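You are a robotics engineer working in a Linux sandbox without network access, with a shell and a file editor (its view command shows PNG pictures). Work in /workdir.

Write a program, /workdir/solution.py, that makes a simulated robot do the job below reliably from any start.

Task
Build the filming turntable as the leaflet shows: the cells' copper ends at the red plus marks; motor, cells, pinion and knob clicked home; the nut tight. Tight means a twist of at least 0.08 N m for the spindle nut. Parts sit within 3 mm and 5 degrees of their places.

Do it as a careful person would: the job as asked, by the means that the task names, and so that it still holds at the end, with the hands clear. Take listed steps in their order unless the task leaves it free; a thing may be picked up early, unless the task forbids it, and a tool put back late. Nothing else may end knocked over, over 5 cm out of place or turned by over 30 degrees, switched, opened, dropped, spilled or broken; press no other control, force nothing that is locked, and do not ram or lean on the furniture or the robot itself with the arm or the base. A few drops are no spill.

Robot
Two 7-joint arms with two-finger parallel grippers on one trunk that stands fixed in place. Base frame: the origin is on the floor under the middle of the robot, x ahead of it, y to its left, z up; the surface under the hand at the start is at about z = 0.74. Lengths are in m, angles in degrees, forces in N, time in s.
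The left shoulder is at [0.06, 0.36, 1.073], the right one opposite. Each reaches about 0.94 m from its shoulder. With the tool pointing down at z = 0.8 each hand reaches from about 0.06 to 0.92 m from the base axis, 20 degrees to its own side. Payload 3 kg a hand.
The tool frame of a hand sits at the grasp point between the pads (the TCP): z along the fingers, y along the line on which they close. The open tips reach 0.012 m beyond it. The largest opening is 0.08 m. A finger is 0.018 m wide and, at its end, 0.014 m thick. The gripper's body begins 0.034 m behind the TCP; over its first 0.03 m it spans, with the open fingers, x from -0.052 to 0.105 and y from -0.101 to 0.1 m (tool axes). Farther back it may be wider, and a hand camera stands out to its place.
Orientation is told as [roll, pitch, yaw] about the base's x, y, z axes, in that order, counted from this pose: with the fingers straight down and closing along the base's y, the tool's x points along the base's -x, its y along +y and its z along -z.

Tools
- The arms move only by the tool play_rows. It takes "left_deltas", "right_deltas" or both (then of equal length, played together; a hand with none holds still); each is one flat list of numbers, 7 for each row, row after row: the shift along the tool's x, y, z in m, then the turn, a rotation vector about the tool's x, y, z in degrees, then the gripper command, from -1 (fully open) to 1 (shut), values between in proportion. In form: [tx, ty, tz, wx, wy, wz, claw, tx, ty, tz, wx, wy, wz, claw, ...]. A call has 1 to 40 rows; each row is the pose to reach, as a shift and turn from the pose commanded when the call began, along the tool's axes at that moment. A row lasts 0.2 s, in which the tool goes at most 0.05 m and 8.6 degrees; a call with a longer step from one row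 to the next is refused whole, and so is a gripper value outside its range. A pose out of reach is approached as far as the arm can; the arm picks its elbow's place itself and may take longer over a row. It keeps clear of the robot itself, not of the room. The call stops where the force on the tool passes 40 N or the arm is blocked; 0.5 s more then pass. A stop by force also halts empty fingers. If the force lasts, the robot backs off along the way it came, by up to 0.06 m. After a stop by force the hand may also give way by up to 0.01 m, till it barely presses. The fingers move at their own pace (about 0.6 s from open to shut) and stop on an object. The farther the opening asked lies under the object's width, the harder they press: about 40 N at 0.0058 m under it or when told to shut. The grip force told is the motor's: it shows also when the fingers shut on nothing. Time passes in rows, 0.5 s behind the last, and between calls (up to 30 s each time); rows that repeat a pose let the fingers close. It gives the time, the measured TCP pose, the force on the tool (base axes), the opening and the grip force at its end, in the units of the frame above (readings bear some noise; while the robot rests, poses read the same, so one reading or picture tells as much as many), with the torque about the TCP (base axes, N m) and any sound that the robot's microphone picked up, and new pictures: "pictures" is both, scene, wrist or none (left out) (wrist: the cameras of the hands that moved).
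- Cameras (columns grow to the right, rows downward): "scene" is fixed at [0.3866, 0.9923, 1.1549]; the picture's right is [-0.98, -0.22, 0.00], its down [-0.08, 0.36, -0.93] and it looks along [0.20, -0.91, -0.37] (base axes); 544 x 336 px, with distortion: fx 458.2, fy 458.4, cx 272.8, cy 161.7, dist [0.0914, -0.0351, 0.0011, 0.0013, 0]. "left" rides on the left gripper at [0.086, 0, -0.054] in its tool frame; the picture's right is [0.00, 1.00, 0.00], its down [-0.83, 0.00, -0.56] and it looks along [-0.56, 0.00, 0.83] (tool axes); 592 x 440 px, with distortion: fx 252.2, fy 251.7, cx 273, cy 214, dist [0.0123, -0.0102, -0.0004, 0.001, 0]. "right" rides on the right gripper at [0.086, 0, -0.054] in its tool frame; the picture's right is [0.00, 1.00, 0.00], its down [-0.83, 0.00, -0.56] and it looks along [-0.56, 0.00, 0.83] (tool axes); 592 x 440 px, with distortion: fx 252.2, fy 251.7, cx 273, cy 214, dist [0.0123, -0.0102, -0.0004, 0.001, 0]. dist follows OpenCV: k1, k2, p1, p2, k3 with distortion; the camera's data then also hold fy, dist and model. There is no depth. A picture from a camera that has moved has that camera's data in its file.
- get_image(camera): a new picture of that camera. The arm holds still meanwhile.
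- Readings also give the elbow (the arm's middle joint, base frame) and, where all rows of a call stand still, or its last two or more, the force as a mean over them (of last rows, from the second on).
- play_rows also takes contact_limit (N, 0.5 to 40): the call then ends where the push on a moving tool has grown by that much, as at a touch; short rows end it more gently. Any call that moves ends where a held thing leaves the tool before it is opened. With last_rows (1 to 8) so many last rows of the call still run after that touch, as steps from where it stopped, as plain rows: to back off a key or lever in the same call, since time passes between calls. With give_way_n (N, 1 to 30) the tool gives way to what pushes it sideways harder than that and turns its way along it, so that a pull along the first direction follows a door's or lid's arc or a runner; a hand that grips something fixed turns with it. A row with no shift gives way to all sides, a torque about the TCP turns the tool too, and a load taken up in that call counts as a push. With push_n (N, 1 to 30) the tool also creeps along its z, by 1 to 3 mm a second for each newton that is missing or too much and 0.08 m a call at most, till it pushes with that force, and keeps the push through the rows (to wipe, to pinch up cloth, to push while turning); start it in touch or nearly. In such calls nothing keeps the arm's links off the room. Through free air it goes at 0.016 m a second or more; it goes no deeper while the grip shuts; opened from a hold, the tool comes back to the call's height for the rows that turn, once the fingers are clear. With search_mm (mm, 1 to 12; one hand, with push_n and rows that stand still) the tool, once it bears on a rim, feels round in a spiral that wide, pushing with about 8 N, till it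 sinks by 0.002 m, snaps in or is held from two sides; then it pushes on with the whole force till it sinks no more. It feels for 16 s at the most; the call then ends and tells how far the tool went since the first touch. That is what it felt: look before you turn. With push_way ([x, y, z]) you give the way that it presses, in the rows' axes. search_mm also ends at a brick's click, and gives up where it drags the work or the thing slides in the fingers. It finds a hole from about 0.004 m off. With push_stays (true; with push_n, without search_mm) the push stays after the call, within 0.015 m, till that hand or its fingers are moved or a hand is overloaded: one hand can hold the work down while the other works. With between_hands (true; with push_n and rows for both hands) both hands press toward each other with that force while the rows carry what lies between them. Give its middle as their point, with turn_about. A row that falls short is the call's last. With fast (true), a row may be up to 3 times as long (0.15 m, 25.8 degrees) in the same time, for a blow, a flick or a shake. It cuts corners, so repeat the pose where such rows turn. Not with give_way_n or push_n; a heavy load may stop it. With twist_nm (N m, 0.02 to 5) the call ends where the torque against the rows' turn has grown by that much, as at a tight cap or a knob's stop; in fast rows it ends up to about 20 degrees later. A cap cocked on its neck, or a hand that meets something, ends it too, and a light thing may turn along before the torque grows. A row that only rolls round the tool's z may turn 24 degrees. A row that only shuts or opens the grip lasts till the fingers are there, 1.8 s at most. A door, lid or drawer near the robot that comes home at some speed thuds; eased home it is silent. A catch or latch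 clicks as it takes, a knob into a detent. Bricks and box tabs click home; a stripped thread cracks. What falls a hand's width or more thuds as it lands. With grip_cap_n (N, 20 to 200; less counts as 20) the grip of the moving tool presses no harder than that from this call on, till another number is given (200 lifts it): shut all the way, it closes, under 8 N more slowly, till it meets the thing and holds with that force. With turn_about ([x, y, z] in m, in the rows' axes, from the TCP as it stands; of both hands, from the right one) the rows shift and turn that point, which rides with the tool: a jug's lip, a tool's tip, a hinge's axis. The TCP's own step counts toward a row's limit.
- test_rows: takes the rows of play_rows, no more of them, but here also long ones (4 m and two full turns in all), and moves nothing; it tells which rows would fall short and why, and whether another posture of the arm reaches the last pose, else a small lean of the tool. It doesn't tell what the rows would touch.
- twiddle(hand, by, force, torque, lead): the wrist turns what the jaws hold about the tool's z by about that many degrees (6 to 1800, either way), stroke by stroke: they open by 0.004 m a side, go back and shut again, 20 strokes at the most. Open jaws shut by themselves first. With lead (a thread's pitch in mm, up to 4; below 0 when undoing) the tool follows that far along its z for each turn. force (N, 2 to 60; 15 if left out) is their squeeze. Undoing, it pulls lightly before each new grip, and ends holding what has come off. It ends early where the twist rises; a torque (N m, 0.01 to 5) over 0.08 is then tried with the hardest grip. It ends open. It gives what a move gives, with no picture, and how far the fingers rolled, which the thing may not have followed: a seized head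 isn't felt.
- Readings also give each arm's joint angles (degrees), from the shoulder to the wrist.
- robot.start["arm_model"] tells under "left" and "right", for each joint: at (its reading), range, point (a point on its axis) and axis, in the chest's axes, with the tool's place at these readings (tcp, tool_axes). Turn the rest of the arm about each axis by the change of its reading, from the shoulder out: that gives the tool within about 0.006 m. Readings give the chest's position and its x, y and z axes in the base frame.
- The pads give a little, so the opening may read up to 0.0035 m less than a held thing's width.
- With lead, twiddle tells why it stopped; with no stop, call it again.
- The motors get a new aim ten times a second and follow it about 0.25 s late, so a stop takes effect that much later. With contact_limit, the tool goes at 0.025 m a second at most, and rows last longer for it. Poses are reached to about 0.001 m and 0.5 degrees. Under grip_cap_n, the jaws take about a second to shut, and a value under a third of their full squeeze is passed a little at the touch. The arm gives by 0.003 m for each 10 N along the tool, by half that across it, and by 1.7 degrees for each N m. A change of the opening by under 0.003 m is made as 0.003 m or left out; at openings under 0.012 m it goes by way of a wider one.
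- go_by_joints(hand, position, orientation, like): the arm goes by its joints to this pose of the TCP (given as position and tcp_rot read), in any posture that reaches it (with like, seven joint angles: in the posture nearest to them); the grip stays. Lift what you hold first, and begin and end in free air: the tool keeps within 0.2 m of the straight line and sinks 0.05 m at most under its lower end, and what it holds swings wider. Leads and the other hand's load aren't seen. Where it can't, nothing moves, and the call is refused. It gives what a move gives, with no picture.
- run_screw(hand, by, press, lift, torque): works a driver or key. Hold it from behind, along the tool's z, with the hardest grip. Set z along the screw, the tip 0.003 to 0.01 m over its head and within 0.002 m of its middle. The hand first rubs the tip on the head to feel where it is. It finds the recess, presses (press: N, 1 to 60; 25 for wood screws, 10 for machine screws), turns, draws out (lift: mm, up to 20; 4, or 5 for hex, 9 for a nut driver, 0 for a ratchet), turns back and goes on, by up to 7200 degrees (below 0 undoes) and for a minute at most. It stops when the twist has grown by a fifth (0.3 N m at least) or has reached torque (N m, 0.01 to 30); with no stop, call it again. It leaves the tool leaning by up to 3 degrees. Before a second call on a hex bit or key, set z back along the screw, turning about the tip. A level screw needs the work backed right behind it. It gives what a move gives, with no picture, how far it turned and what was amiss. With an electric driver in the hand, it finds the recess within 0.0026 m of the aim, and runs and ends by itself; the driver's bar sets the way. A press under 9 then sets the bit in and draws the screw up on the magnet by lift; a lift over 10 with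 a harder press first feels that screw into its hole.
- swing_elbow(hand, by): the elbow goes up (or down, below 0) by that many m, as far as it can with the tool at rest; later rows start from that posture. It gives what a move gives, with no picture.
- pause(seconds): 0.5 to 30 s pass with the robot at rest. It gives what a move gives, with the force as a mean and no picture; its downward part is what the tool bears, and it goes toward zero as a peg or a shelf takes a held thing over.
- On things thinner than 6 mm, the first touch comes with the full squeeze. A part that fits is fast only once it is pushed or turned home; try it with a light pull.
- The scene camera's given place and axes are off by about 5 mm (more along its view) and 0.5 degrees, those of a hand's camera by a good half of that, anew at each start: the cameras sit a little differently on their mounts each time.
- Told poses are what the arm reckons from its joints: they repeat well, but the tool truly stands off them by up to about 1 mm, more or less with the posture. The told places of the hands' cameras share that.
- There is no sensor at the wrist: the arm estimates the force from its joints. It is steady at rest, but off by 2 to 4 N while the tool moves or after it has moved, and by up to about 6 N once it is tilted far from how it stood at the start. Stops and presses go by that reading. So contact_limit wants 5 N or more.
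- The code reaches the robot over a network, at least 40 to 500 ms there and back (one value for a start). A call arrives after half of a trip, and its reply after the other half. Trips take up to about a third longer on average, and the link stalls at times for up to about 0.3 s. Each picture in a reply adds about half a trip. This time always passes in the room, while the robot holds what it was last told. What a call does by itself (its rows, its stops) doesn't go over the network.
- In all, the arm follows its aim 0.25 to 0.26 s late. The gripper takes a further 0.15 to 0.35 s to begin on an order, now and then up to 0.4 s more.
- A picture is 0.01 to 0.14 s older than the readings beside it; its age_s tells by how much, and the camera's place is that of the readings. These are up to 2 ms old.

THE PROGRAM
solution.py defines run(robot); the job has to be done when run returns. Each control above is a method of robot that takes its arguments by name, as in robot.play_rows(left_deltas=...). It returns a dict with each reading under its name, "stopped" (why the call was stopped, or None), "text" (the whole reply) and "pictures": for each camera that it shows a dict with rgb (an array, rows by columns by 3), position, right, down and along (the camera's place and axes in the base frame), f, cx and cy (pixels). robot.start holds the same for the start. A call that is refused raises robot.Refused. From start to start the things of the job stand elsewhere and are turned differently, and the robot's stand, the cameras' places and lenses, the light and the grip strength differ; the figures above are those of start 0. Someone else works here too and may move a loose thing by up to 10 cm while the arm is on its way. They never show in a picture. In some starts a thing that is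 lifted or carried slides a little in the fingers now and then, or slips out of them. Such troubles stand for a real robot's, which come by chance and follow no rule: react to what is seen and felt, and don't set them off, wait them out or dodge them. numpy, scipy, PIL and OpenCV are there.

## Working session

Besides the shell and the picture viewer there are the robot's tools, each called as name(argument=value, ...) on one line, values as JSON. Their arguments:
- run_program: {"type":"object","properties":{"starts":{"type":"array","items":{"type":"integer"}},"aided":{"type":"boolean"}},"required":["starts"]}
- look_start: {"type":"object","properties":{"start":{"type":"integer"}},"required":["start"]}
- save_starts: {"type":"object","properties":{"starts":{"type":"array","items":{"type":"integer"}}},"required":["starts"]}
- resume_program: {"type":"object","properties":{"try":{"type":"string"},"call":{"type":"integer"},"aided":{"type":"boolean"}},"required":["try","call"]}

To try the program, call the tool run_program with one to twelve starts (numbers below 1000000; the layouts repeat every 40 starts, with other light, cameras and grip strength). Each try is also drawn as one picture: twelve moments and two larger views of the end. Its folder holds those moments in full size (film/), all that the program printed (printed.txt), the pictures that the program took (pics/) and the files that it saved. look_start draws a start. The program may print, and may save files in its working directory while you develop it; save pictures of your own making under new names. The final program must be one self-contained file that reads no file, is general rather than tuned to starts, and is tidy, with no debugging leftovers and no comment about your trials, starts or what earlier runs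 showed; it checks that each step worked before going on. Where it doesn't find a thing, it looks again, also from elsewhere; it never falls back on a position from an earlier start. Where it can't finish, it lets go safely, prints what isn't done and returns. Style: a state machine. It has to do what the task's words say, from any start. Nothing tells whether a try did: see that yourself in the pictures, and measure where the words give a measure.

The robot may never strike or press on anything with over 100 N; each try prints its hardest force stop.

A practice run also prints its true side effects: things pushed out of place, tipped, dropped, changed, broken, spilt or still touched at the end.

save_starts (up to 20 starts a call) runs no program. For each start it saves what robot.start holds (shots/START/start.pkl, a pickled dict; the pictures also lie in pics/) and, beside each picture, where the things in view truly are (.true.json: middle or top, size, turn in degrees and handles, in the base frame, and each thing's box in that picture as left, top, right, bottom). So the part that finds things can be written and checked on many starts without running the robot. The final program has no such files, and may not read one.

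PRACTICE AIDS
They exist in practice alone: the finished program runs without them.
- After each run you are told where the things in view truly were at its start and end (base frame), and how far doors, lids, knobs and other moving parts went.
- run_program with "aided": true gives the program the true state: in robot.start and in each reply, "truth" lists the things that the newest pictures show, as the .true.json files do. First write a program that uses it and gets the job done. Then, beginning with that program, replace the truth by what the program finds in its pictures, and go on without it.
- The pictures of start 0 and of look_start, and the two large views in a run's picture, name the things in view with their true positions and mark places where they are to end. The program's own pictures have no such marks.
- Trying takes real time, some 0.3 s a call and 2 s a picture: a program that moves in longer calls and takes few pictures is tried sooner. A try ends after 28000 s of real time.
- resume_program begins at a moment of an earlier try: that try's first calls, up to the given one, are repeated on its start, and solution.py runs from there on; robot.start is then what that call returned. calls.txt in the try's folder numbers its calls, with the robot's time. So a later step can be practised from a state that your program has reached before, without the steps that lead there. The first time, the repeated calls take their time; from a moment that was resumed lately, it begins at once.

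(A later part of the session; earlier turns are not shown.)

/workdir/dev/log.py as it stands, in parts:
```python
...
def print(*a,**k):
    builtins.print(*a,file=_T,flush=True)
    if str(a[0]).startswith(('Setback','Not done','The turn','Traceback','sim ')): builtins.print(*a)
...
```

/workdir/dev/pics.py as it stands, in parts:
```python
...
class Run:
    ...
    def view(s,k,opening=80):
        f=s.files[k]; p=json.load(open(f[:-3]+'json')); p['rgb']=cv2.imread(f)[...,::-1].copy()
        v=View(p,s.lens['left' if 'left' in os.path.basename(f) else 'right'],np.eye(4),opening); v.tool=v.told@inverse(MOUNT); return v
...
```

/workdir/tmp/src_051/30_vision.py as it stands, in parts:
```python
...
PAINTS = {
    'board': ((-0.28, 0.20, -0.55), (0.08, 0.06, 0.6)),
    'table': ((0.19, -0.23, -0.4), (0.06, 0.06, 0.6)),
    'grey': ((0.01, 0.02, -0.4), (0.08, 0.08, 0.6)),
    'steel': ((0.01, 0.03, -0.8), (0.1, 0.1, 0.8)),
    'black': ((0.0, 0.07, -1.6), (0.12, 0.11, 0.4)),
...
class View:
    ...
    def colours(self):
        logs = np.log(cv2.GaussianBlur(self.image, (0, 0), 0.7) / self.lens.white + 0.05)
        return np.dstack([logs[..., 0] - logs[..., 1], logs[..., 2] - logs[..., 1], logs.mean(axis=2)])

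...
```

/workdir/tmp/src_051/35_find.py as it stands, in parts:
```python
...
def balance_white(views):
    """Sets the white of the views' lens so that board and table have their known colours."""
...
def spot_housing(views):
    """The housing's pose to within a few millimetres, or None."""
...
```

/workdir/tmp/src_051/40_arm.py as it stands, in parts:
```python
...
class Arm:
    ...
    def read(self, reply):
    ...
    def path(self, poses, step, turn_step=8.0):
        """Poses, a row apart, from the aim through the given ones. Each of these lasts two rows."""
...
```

View /workdir/tmp/m.png

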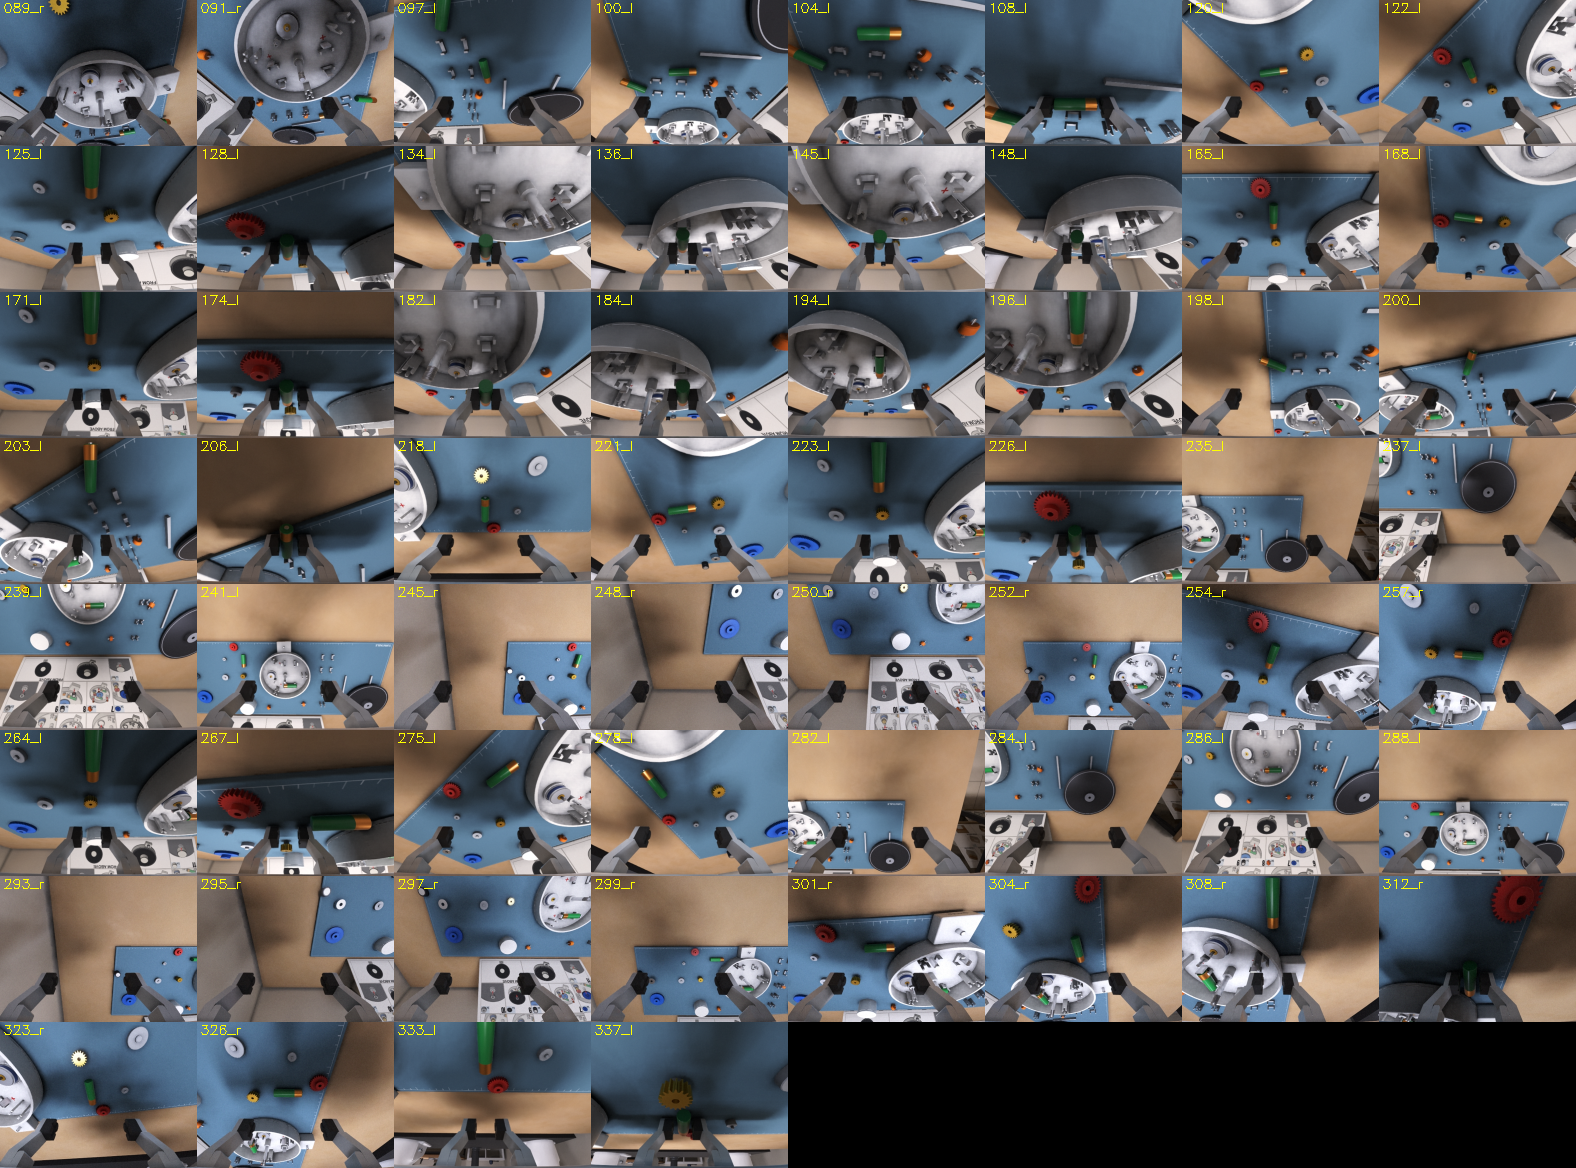

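run_program(starts=[436,437,438,439,440,441,442,443,444,445,446,447])

```text
start 436: the program ran to its end; ended at 1266 s after 557 calls; force stops 0; side effects: none; picture: runs/053_start436/film.png
truly, at the start (base frame, m): small gear middle [0.455, -0.171, 0.746], turned -39.0 degrees; large gear middle [0.63, -0.18, 0.762], turned -90.0 degrees; orange roller middle [0.638, 0.247, 0.756], turned -99.0 degrees; orange roller middle [0.762, -0.019, 0.756], turned -80.0 degrees; orange roller middle [0.741, 0.084, 0.756], turned 78.0 degrees; black platter middle [0.687, 0.429, 0.759], turned 11.0 degrees; display plinth middle [0.742, -0.161, 0.764], turned -152.0 degrees; gear motor middle [0.439, -0.076, 0.753], turned -138.0 degrees; green cell middle [0.415, 0.23, 0.747], turned -116.0 degrees; green cell middle [0.512, 0.258, 0.755], turned -109.0 degrees; brass pinion middle [0.62, -0.105, 0.759], turned -90.0 degrees; speed knob middle [0.558, -0.268, 0.756], turned -123.0 degrees; spindle nut middle [0.696, -0.255, 0.754], turned 125.0 degrees; turntable housing middle [0.607, 0.045, 0.78], turned -90.0 degrees; blue kit board middle [0.655, 0.045, 0.753], turned -90.0 degrees; turntable leaflet middle [0.925, 0.045, 0.873], turned -90.0 degrees
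truly, at the end (base frame, m): black platter middle [0.625, 0.044, 0.794], turned 93.0 degrees; display plinth middle [0.625, 0.043, 0.806], turned -23.0 degrees; speed knob middle [0.517, 0.045, 0.778], turned -123.0 degrees
Setback: the cell is not where it was
Setback: the left hand did not get there: stopped in row 9 (left hand): the held thing left the tool; the commanded pose is now the measured one
The turntable is built.

start 437: the program ran to its end; ended at 1221 s after 723 calls; force stops 0; side effects: none; picture: runs/053_start437/film.png
truly, at the start (base frame, m): small gear middle [0.56, -0.119, 0.746], turned -139.0 degrees; large gear middle [0.73, -0.18, 0.762], turned -90.0 degrees; orange roller middle [0.866, 0.196, 0.756], turned -167.0 degrees; orange roller middle [0.818, 0.185, 0.756], turned -43.0 degrees; orange roller middle [0.874, -0.055, 0.756], turned -27.0 degrees; black platter middle [0.815, 0.386, 0.763], turned -175.0 degrees; display plinth middle [0.87, 0.07, 0.764], turned 109.0 degrees; gear motor middle [0.475, -0.177, 0.753], turned 123.0 degrees; green cell middle [0.592, 0.192, 0.755], turned 27.0 degrees; green cell middle [0.632, 0.3, 0.755], turned -9.0 degrees; brass pinion middle [0.72, -0.105, 0.759], turned -90.0 degrees; speed knob middle [0.6, -0.236, 0.756], turned -27.0 degrees; spindle nut middle [0.754, -0.288, 0.754], turned -169.0 degrees; turntable housing middle [0.707, 0.045, 0.78], turned -90.0 degrees; blue kit board middle [0.755, 0.045, 0.753], turned -90.0 degrees
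truly, at the end (base frame, m): small gear middle [0.743, 0.006, 0.778], turned -100.0 degrees; large gear middle [0.724, 0.045, 0.779], turned -81.0 degrees; orange roller middle [0.866, 0.196, 0.756], turned -167.0 degrees; orange roller middle [0.724, 0.116, 0.778], turned -90.0 degrees; orange roller middle [0.664, 0.011, 0.778], turned -150.0 degrees; black platter middle [0.815, 0.386, 0.763], turned -175.0 degrees; display plinth middle [0.87, 0.07, 0.764], turned 109.0 degrees; gear motor middle [0.724, -0.007, 0.767], turned -167.0 degrees; green cell middle [0.769, 0.063, 0.765], turned -91.0 degrees; green cell middle [0.679, 0.064, 0.765], turned -90.0 degrees; brass pinion middle [0.724, -0.007, 0.777], turned -59.0 degrees; speed knob middle [0.6, -0.236, 0.756], turned -27.0 degrees; spindle nut middle [0.754, -0.288, 0.754], turned -169.0 degrees
Setback: no housing in sight
Setback: the roller is not between the fingers
Setback: the roller is not between the fingers
Setback: the roller is not between the fingers
Setback: the roller is not between the fingers
Setback: the roller is not between the fingers
Setback: the roller is not between the fingers
Setback: the roller is not between the fingers
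Setback: the roller is not between the fingers
Setback: the roller is not between the fingers
Setback: the roller is not between the fingers
Setback: the roller is not between the fingers
Setback: the roller is not between the fingers
Setback: the roller is not where it was
Setback: the roller is not where it was
Setback: the roller is not where it was
Setback: the roller is not where it was
Setback: the roller is not where it was
Setback: the roller is not where it was
Setback: the roller is not between the fingers
Setback: the roller is not between the fingers
Setback: the roller is not between the fingers
Setback: the roller is not between the fingers
Not done: roller, knob, platter, nut, plinth

start 438: the program ran to its end; ended at 1084 s after 492 calls; force stops 0; side effects: none; picture: runs/053_start438/film.png
truly, at the start (base frame, m): small gear middle [0.51, -0.162, 0.754], turned -79.0 degrees; large gear middle [0.622, -0.36, 0.754], turned 50.0 degrees; orange roller middle [0.771, 0.169, 0.756], turned -148.0 degrees; orange roller middle [0.65, 0.161, 0.756], turned -140.0 degrees; orange roller middle [0.795, 0.007, 0.756], turned -91.0 degrees; black platter middle [0.673, 0.359, 0.763], turned 99.0 degrees; display plinth middle [0.693, -0.121, 0.764], turned 20.0 degrees; gear motor middle [0.38, -0.083, 0.753], turned -32.0 degrees; green cell middle [0.516, 0.29, 0.755], turned -134.0 degrees; green cell middle [0.595, 0.21, 0.759], turned -90.0 degrees; brass pinion middle [0.62, -0.105, 0.759], turned -90.0 degrees; speed knob middle [0.525, -0.325, 0.756], turned -21.0 degrees; spindle nut middle [0.699, -0.268, 0.754], turned 48.0 degrees; turntable housing middle [0.607, 0.045, 0.78], turned -90.0 degrees; blue kit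 board middle [0.655, 0.045, 0.753], turned -90.0 degrees
truly, at the end (base frame, m): black platter middle [0.624, 0.043, 0.794], turned 39.0 degrees; display plinth middle [0.624, 0.043, 0.806], turned 50.0 degrees; speed knob middle [0.516, 0.044, 0.778], turned -21.0 degrees; spindle nut middle [0.624, 0.044, 0.809], turned 136.0 degrees
Setback: the right hand did not get there: stopped in row 7 (right hand): the held thing left the tool; the commanded pose is now the measured one
The turntable is built.

start 439: the program ran to its end; ended at 988 s after 468 calls; force stops 1, the hardest at 40 N; side effects: none; picture: runs/053_start439/film.png
truly, at the start (base frame, m): small gear middle [0.597, -0.284, 0.754], turned 41.0 degrees; large gear middle [0.73, -0.28, 0.762], turned -90.0 degrees; orange roller middle [0.797, -0.17, 0.756], turned 9.0 degrees; orange roller middle [0.842, 0.016, 0.756], turned -65.0 degrees; orange roller middle [0.853, -0.034, 0.756], turned 152.0 degrees; black platter middle [0.79, 0.247, 0.763], turned -90.0 degrees; display plinth middle [0.836, -0.239, 0.764], turned 16.0 degrees; gear motor middle [0.702, -0.347, 0.761], turned -43.0 degrees; green cell middle [0.645, 0.11, 0.759], turned -90.0 degrees; green cell middle [0.695, 0.11, 0.759], turned -90.0 degrees; brass pinion middle [0.72, -0.205, 0.759], turned -90.0 degrees; speed knob middle [0.611, -0.422, 0.756], turned -29.0 degrees; spindle nut middle [0.74, -0.461, 0.751], turned 153.0 degrees; turntable housing middle [0.707, -0.055, 0.78], turned -90.0 degrees; blue kit board middle [0.755, -0.055, 0.753], turned -90.0 degrees
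truly, at the end (base frame, m): black platter middle [0.726, -0.056, 0.794], turned -110.0 degrees; display plinth middle [0.726, -0.057, 0.806], turned 34.0 degrees; speed knob middle [0.618, -0.055, 0.778], turned -29.0 degrees; spindle nut middle [0.726, -0.056, 0.809], turned -176.0 degrees
The turntable is built.

start 440: the program ran to its end; ended at 1014 s after 470 calls; force stops 0; side effects: none; picture: runs/053_start440/film.png
truly, at the start (base frame, m): small gear middle [0.499, -0.08, 0.746], turned -61.0 degrees; large gear middle [0.775, -0.239, 0.755], turned 156.0 degrees; orange roller middle [0.835, 0.084, 0.756], turned -89.0 degrees; orange roller middle [0.754, 0.226, 0.756], turned -141.0 degrees; orange roller middle [0.798, 0.186, 0.756], turned 147.0 degrees; black platter middle [0.741, 0.424, 0.763], turned -105.0 degrees; display plinth middle [0.804, -0.086, 0.764], turned -52.0 degrees; gear motor middle [0.623, -0.044, 0.761], turned 158.0 degrees; green cell middle [0.522, 0.332, 0.752], turned -176.0 degrees; green cell middle [0.645, 0.26, 0.759], turned -90.0 degrees; brass pinion middle [0.67, -0.055, 0.759], turned -90.0 degrees; speed knob middle [0.618, -0.295, 0.756], turned -97.0 degrees; spindle nut middle [0.684, -0.312, 0.751], turned -20.0 degrees; turntable housing middle [0.657, 0.095, 0.78], turned -90.0 degrees; blue kit board middle [0.705, 0.095, 0.753], turned -90.0 degrees
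truly, at the end (base frame, m): black platter middle [0.672, 0.095, 0.794], turned -116.0 degrees; display plinth middle [0.672, 0.095, 0.806], turned -32.0 degrees; speed knob middle [0.564, 0.095, 0.778], turned -96.0 degrees; spindle nut middle [0.672, 0.095, 0.809], turned 171.0 degrees
The turntable is built.

start 441: the program ran to its end; ended at 1109 s after 514 calls; force stops 0; side effects: none; picture: runs/053_start441/film.png
truly, at the start (base frame, m): small gear middle [0.544, -0.158, 0.754], turned 116.0 degrees; large gear middle [0.68, -0.13, 0.762], turned -90.0 degrees; orange roller middle [0.715, 0.291, 0.756], turned -104.0 degrees; orange roller middle [0.805, 0.282, 0.756], turned -52.0 degrees; orange roller middle [0.821, 0.054, 0.756], turned -176.0 degrees; black platter middle [0.812, 0.428, 0.76], turned 97.0 degrees; display plinth middle [0.779, -0.115, 0.764], turned 96.0 degrees; gear motor middle [0.608, -0.081, 0.761], turned 136.0 degrees; green cell middle [0.589, 0.228, 0.755], turned 2.0 degrees; green cell middle [0.645, 0.26, 0.759], turned -90.0 degrees; brass pinion middle [0.67, -0.055, 0.759], turned -90.0 degrees; speed knob middle [0.623, -0.281, 0.756], turned -8.0 degrees; spindle nut middle [0.727, -0.235, 0.754], turned 25.0 degrees; turntable housing middle [0.657, 0.095, 0.78], turned -90.0 degrees; blue kit board middle [0.705, 0.095, 0.753], turned -90.0 degrees
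truly, at the end (base frame, m): black platter middle [0.676, 0.095, 0.794], turned 16.0 degrees; display plinth middle [0.677, 0.094, 0.806], turned 115.0 degrees; speed knob middle [0.568, 0.095, 0.778], turned -8.0 degrees; spindle nut middle [0.676, 0.095, 0.809], turned 63.0 degrees
Setback: the left hand did not get there: stopped in row 6 (left hand): the held thing left the tool; the commanded pose is now the measured one
The turntable is built.

start 442: the program ran to its end; ended at 960 s after 449 calls; force stops 0; side effects: none; picture: runs/053_start442/film.png
truly, at the start (base frame, m): small gear middle [0.519, -0.205, 0.746], turned 0.0 degrees; large gear middle [0.797, -0.293, 0.755], turned -39.0 degrees; orange roller middle [0.783, 0.145, 0.756], turned -55.0 degrees; orange roller middle [0.831, -0.071, 0.756], turned 34.0 degrees; orange roller middle [0.826, 0.068, 0.756], turned -124.0 degrees; black platter middle [0.732, 0.383, 0.758], turned -59.0 degrees; display plinth middle [0.752, -0.145, 0.764], turned 98.0 degrees; gear motor middle [0.463, -0.16, 0.753], turned -36.0 degrees; green cell middle [0.563, 0.178, 0.755], turned -32.0 degrees; green cell middle [0.645, 0.16, 0.759], turned -90.0 degrees; brass pinion middle [0.67, -0.155, 0.759], turned -90.0 degrees; speed knob middle [0.633, -0.402, 0.756], turned 60.0 degrees; spindle nut middle [0.722, -0.376, 0.754], turned -135.0 degrees; turntable housing middle [0.657, -0.005, 0.78], turned -90.0 degrees; blue kit board middle [0.705, -0.005, 0.753], turned -90.0 degrees; turntable leaflet middle [0.975, -0.005, 0.873], turned -90.0 degrees
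truly, at the end (base frame, m): black platter middle [0.675, -0.006, 0.794], turned -116.0 degrees; display plinth middle [0.674, -0.006, 0.806], turned 118.0 degrees; speed knob middle [0.567, -0.006, 0.778], turned 60.0 degrees; spindle nut middle [0.675, -0.006, 0.809], turned -154.0 degrees
The turntable is built.

start 443: the program ran to its end; ended at 1007 s after 434 calls; force stops 0; side effects: none; picture: runs/053_start443/film.png
truly, at the start (base frame, m): small gear middle [0.595, -0.209, 0.754], turned 85.0 degrees; large gear middle [0.77, -0.28, 0.755], turned 29.0 degrees; orange roller middle [0.819, 0.042, 0.756], turned -61.0 degrees; orange roller middle [0.776, 0.248, 0.756], turned 160.0 degrees; orange roller middle [0.682, 0.199, 0.756], turned -28.0 degrees; black platter middle [0.794, 0.404, 0.761], turned -120.0 degrees; display plinth middle [0.829, -0.117, 0.764], turned -17.0 degrees; gear motor middle [0.433, -0.18, 0.753], turned -120.0 degrees; green cell middle [0.559, 0.281, 0.755], turned -4.0 degrees; green cell middle [0.645, 0.21, 0.759], turned -90.0 degrees; brass pinion middle [0.67, -0.105, 0.759], turned -90.0 degrees; speed knob middle [0.562, -0.274, 0.756], turned -5.0 degrees; spindle nut middle [0.673, -0.344, 0.754], turned -131.0 degrees; turntable housing middle [0.657, 0.045, 0.78], turned -90.0 degrees; blue kit board middle [0.705, 0.045, 0.753], turned -90.0 degrees
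truly, at the end (base frame, m): black platter middle [0.675, 0.045, 0.794], turned 180.0 degrees; display plinth middle [0.676, 0.046, 0.806], turned -8.0 degrees; speed knob middle [0.567, 0.046, 0.778], turned -5.0 degrees; spindle nut middle [0.675, 0.045, 0.809], turned -55.0 degrees
The turntable is built.

start 444: the program ran to its end; ended at 1063 s after 514 calls; force stops 1, the hardest at 40 N; side effects: none; picture: runs/053_start444/film.png
truly, at the start (base frame, m): small gear middle [0.583, -0.179, 0.754], turned -135.0 degrees; large gear middle [0.687, -0.215, 0.759], turned 38.0 degrees; orange roller middle [0.772, 0.163, 0.756], turned 41.0 degrees; orange roller middle [0.806, 0.055, 0.756], turned 45.0 degrees; orange roller middle [0.68, 0.192, 0.756], turned -69.0 degrees; black platter middle [0.735, 0.383, 0.763], turned -164.0 degrees; display plinth middle [0.821, -0.157, 0.764], turned -19.0 degrees; gear motor middle [0.586, -0.089, 0.761], turned 2.0 degrees; green cell middle [0.512, 0.235, 0.747], turned 35.0 degrees; green cell middle [0.645, 0.21, 0.759], turned -90.0 degrees; brass pinion middle [0.67, -0.105, 0.759], turned -90.0 degrees; speed knob middle [0.543, -0.288, 0.756], turned 165.0 degrees; spindle nut middle [0.725, -0.299, 0.754], turned 70.0 degrees; turntable housing middle [0.657, 0.045, 0.78], turned -90.0 degrees; blue kit board middle [0.705, 0.045, 0.753], turned -90.0 degrees
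truly, at the end (base frame, m): black platter middle [0.675, 0.044, 0.794], turned 151.0 degrees; display plinth middle [0.675, 0.044, 0.806], turned -7.0 degrees; speed knob middle [0.566, 0.044, 0.778], turned 165.0 degrees; spindle nut middle [0.674, 0.044, 0.809], turned 171.0 degrees
Setback: the right hand did not get there: stopped in row 7 (right hand): the held thing left the tool; the commanded pose is now the measured one
Setback: the left hand did not get there: stopped in row 5 (left hand): the held thing left the tool; the commanded pose is now the measured one
Setback: the platter is not where it was
The turntable is built.

start 445: the program ran to its end; ended at 1163 s after 509 calls; force stops 0; side effects: none; picture: runs/053_start445/film.png
truly, at the start (base frame, m): small gear middle [0.476, -0.119, 0.75], turned 140.0 degrees; large gear middle [0.737, -0.23, 0.755], turned -82.0 degrees; orange roller middle [0.721, 0.213, 0.756], turned -145.0 degrees; orange roller middle [0.781, 0.141, 0.756], turned -48.0 degrees; orange roller middle [0.765, 0.085, 0.756], turned -103.0 degrees; black platter middle [0.64, 0.475, 0.759], turned 44.0 degrees; display plinth middle [0.75, -0.077, 0.764], turned 171.0 degrees; gear motor middle [0.544, -0.103, 0.761], turned -167.0 degrees; green cell middle [0.564, 0.281, 0.755], turned -99.0 degrees; green cell middle [0.595, 0.26, 0.759], turned -90.0 degrees; brass pinion middle [0.62, -0.055, 0.759], turned -90.0 degrees; speed knob middle [0.511, -0.258, 0.756], turned 28.0 degrees; spindle nut middle [0.612, -0.112, 0.754], turned -98.0 degrees; turntable housing middle [0.607, 0.095, 0.78], turned -90.0 degrees; blue kit board middle [0.655, 0.095, 0.753], turned -90.0 degrees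; turntable leaflet middle [0.925, 0.095, 0.873], turned -90.0 degrees
truly, at the end (base frame, m): black platter middle [0.624, 0.093, 0.794], turned -6.0 degrees; display plinth middle [0.623, 0.093, 0.806], turned 179.0 degrees; speed knob middle [0.515, 0.094, 0.778], turned -102.0 degrees; spindle nut middle [0.623, 0.093, 0.809], turned 112.0 degrees
The turntable is built.

start 446: the program ran to its end; ended at 985 s after 477 calls; force stops 0; side effects: none; picture: runs/053_start446/film.png
truly, at the start (base frame, m): small gear middle [0.527, -0.209, 0.754], turned -84.0 degrees; large gear middle [0.661, -0.43, 0.755], turned -97.0 degrees; orange roller middle [0.795, 0.152, 0.756], turned 136.0 degrees; orange roller middle [0.786, -0.012, 0.756], turned -62.0 degrees; orange roller middle [0.767, -0.072, 0.756], turned 156.0 degrees; black platter middle [0.71, 0.3, 0.762], turned 92.0 degrees; display plinth middle [0.756, -0.258, 0.764], turned 127.0 degrees; gear motor middle [0.433, -0.172, 0.753], turned -9.0 degrees; green cell middle [0.524, 0.197, 0.755], turned 111.0 degrees; green cell middle [0.58, 0.18, 0.755], turned -127.0 degrees; brass pinion middle [0.62, -0.205, 0.759], turned -90.0 degrees; speed knob middle [0.569, -0.4, 0.756], turned 11.0 degrees; spindle nut middle [0.645, -0.358, 0.754], turned -176.0 degrees; turntable housing middle [0.607, -0.055, 0.78], turned -90.0 degrees; blue kit board middle [0.655, -0.055, 0.753], turned -90.0 degrees; turntable leaflet middle [0.925, -0.055, 0.873], turned -90.0 degrees
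truly, at the end (base frame, m): black platter middle [0.625, -0.058, 0.794], turned 152.0 degrees; display plinth middle [0.625, -0.058, 0.806], turned -114.0 degrees; speed knob middle [0.517, -0.056, 0.778], turned 11.0 degrees; spindle nut middle [0.625, -0.057, 0.809], turned -168.0 degrees
Setback: the nut is not tight
The turntable is built.

start 447: the program ran to its end; ended at 1029 s after 491 calls; force stops 0; side effects: none; picture: runs/053_start447/film.png
truly, at the start (base frame, m): small gear middle [0.466, -0.254, 0.746], turned 139.0 degrees; large gear middle [0.68, -0.377, 0.755], turned -144.0 degrees; orange roller middle [0.758, 0.04, 0.756], turned -108.0 degrees; orange roller middle [0.764, -0.107, 0.756], turned -89.0 degrees; orange roller middle [0.756, 0.08, 0.756], turned 14.0 degrees; black platter middle [0.665, 0.374, 0.759], turned -166.0 degrees; display plinth middle [0.722, -0.181, 0.764], turned 22.0 degrees; gear motor middle [0.479, 0.149, 0.757], turned -65.0 degrees; green cell middle [0.504, 0.207, 0.755], turned -67.0 degrees; green cell middle [0.603, 0.165, 0.755], turned -179.0 degrees; brass pinion middle [0.62, -0.155, 0.759], turned -90.0 degrees; speed knob middle [0.48, -0.35, 0.752], turned 85.0 degrees; spindle nut middle [0.692, -0.277, 0.754], turned -133.0 degrees; turntable housing middle [0.607, -0.005, 0.78], turned -90.0 degrees; blue kit board middle [0.655, -0.005, 0.753], turned -90.0 degrees
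truly, at the end (base frame, m): black platter middle [0.624, -0.005, 0.794], turned 172.0 degrees; display plinth middle [0.624, -0.005, 0.806], turned 161.0 degrees; speed knob middle [0.516, -0.005, 0.778], turned 83.0 degrees
The turntable is built.
```

```bash
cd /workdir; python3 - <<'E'
import glob,cv2,numpy as np,os
fs=[f for f in sorted(glob.glob('/workdir/runs/053_start437/pics/*t.png')) if '/000_' not in f]
print(len(fs)); t=[]
for f in fs[100:164]:
    im=cv2.resize(cv2.imread(f),(197,146),interpolation=cv2.INTER_AREA); cv2.putText(im,os.path.basename(f)[:5],(3,12),0,0.45,(0,255,255),1); t.append(im)
t=(t+[0*t[0]]*64)[:64]
cv2.imwrite('/workdir/tmp/m.png',np.vstack([np.hstack(t[k:k+8]) for k in range(0,64,8)]))
E
```

```text
248
```

View /workdir/tmp/m.png

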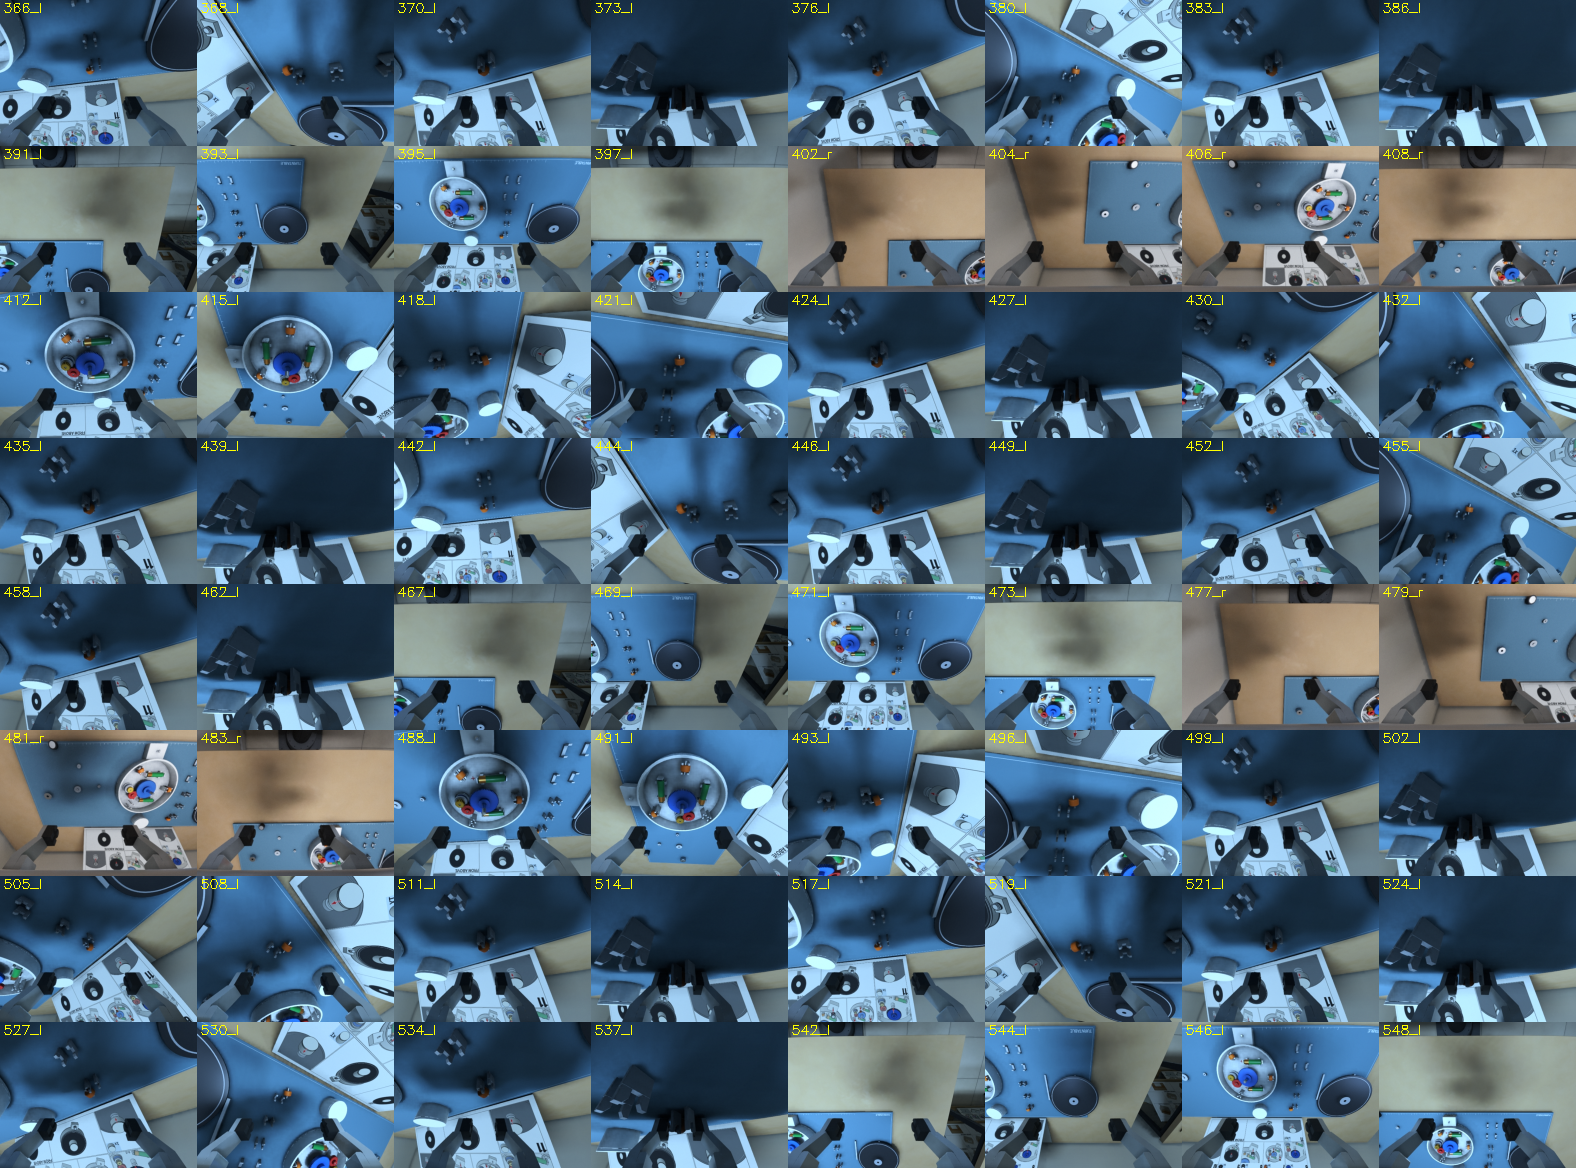

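```bash
cd /workdir; cat > tmp/r437.py <<'E'
exec(open('/workdir/dev/pics.py').read())
R=Run('053_start437'); print([os.path.basename(f)[:5] for f in R.files[:32]])
def show(seen):
    L=seen[0].lens; c=np.vstack([v.colours()[v.clear>0][::7] for v in seen])
    out=[]
    for n in('board','table'):
        p=np.array(PAINTS[n][0]); m=np.linalg.norm(c[:,:2]-p[:2],axis=1)<0.2; out.append((n,round(m.mean(),2),np.round(np.median(c[m],axis=0)-p,2).tolist()))
    print('white',L.white,out)
for a in (8,):
    seen=[R.view(k) for k in range(a,a+4)]; show(seen)
    for i in range(4):
        balance_white(seen); show(seen); H=spot_housing(seen); print(None if H is None else H[:3,3])
E
python3 tmp/r437.py; python3 - <<'E'
import cv2,numpy as np
r='/workdir/runs/053_start437/pics/'
ims=[cv2.imread(r+n+'_left.png') for n in('370','373')]
big=[cv2.resize((np.clip(i[170:370,170:380]*g,0,255)).astype(np.uint8),None,fx=3,fy=3,interpolation=cv2.INTER_CUBIC) for i,g in zip(ims,(2.0,3.5))]
cv2.imwrite('/workdir/tmp/m.png',np.hstack(big))
E
```

```text
['005_r', '007_r', '009_r', '012_r', '015_r', '017_r', '020_r', '022_r', '029_l', '031_l', '034_l', '036_l', '040_l', '042_l', '045_l', '047_l', '050_l', '052_l', '055_l', '058_l', '065_r', '067_r', '070_r', '072_r', '075_r', '077_r', '080_r', '083_r', '088_r', '091_r', '102_r', '104_r']
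white [200. 200. 200.] [('board', np.float64(0.28), [0.04, -0.05, 0.07]), ('table', np.float64(0.0), [-0.14, 0.01, -1.18])]
white [102.6 113.1 113.3] [('board', np.float64(0.2), [0.09, 0.0, 0.62]), ('table', np.float64(0.05), [-0.15, 0.12, 0.48])]
None
white [173.4 232.4 274.1] [('board', np.float64(0.28), [-0.02, -0.01, 0.04]), ('table', np.float64(0.53), [0.01, 0.02, -0.04])]
[724.  44. 750.]
white [172.7 232.7 275.3] [('board', np.float64(0.27), [-0.01, -0.01, 0.04]), ('table', np.float64(0.53), [0.01, 0.01, -0.04])]
[724.  44. 750.]
white [172.7 232.7 275.3] [('board', np.float64(0.27), [-0.01, -0.01, 0.04]), ('table', np.float64(0.53), [0.01, 0.01, -0.04])]
[724.  44. 750.]
```

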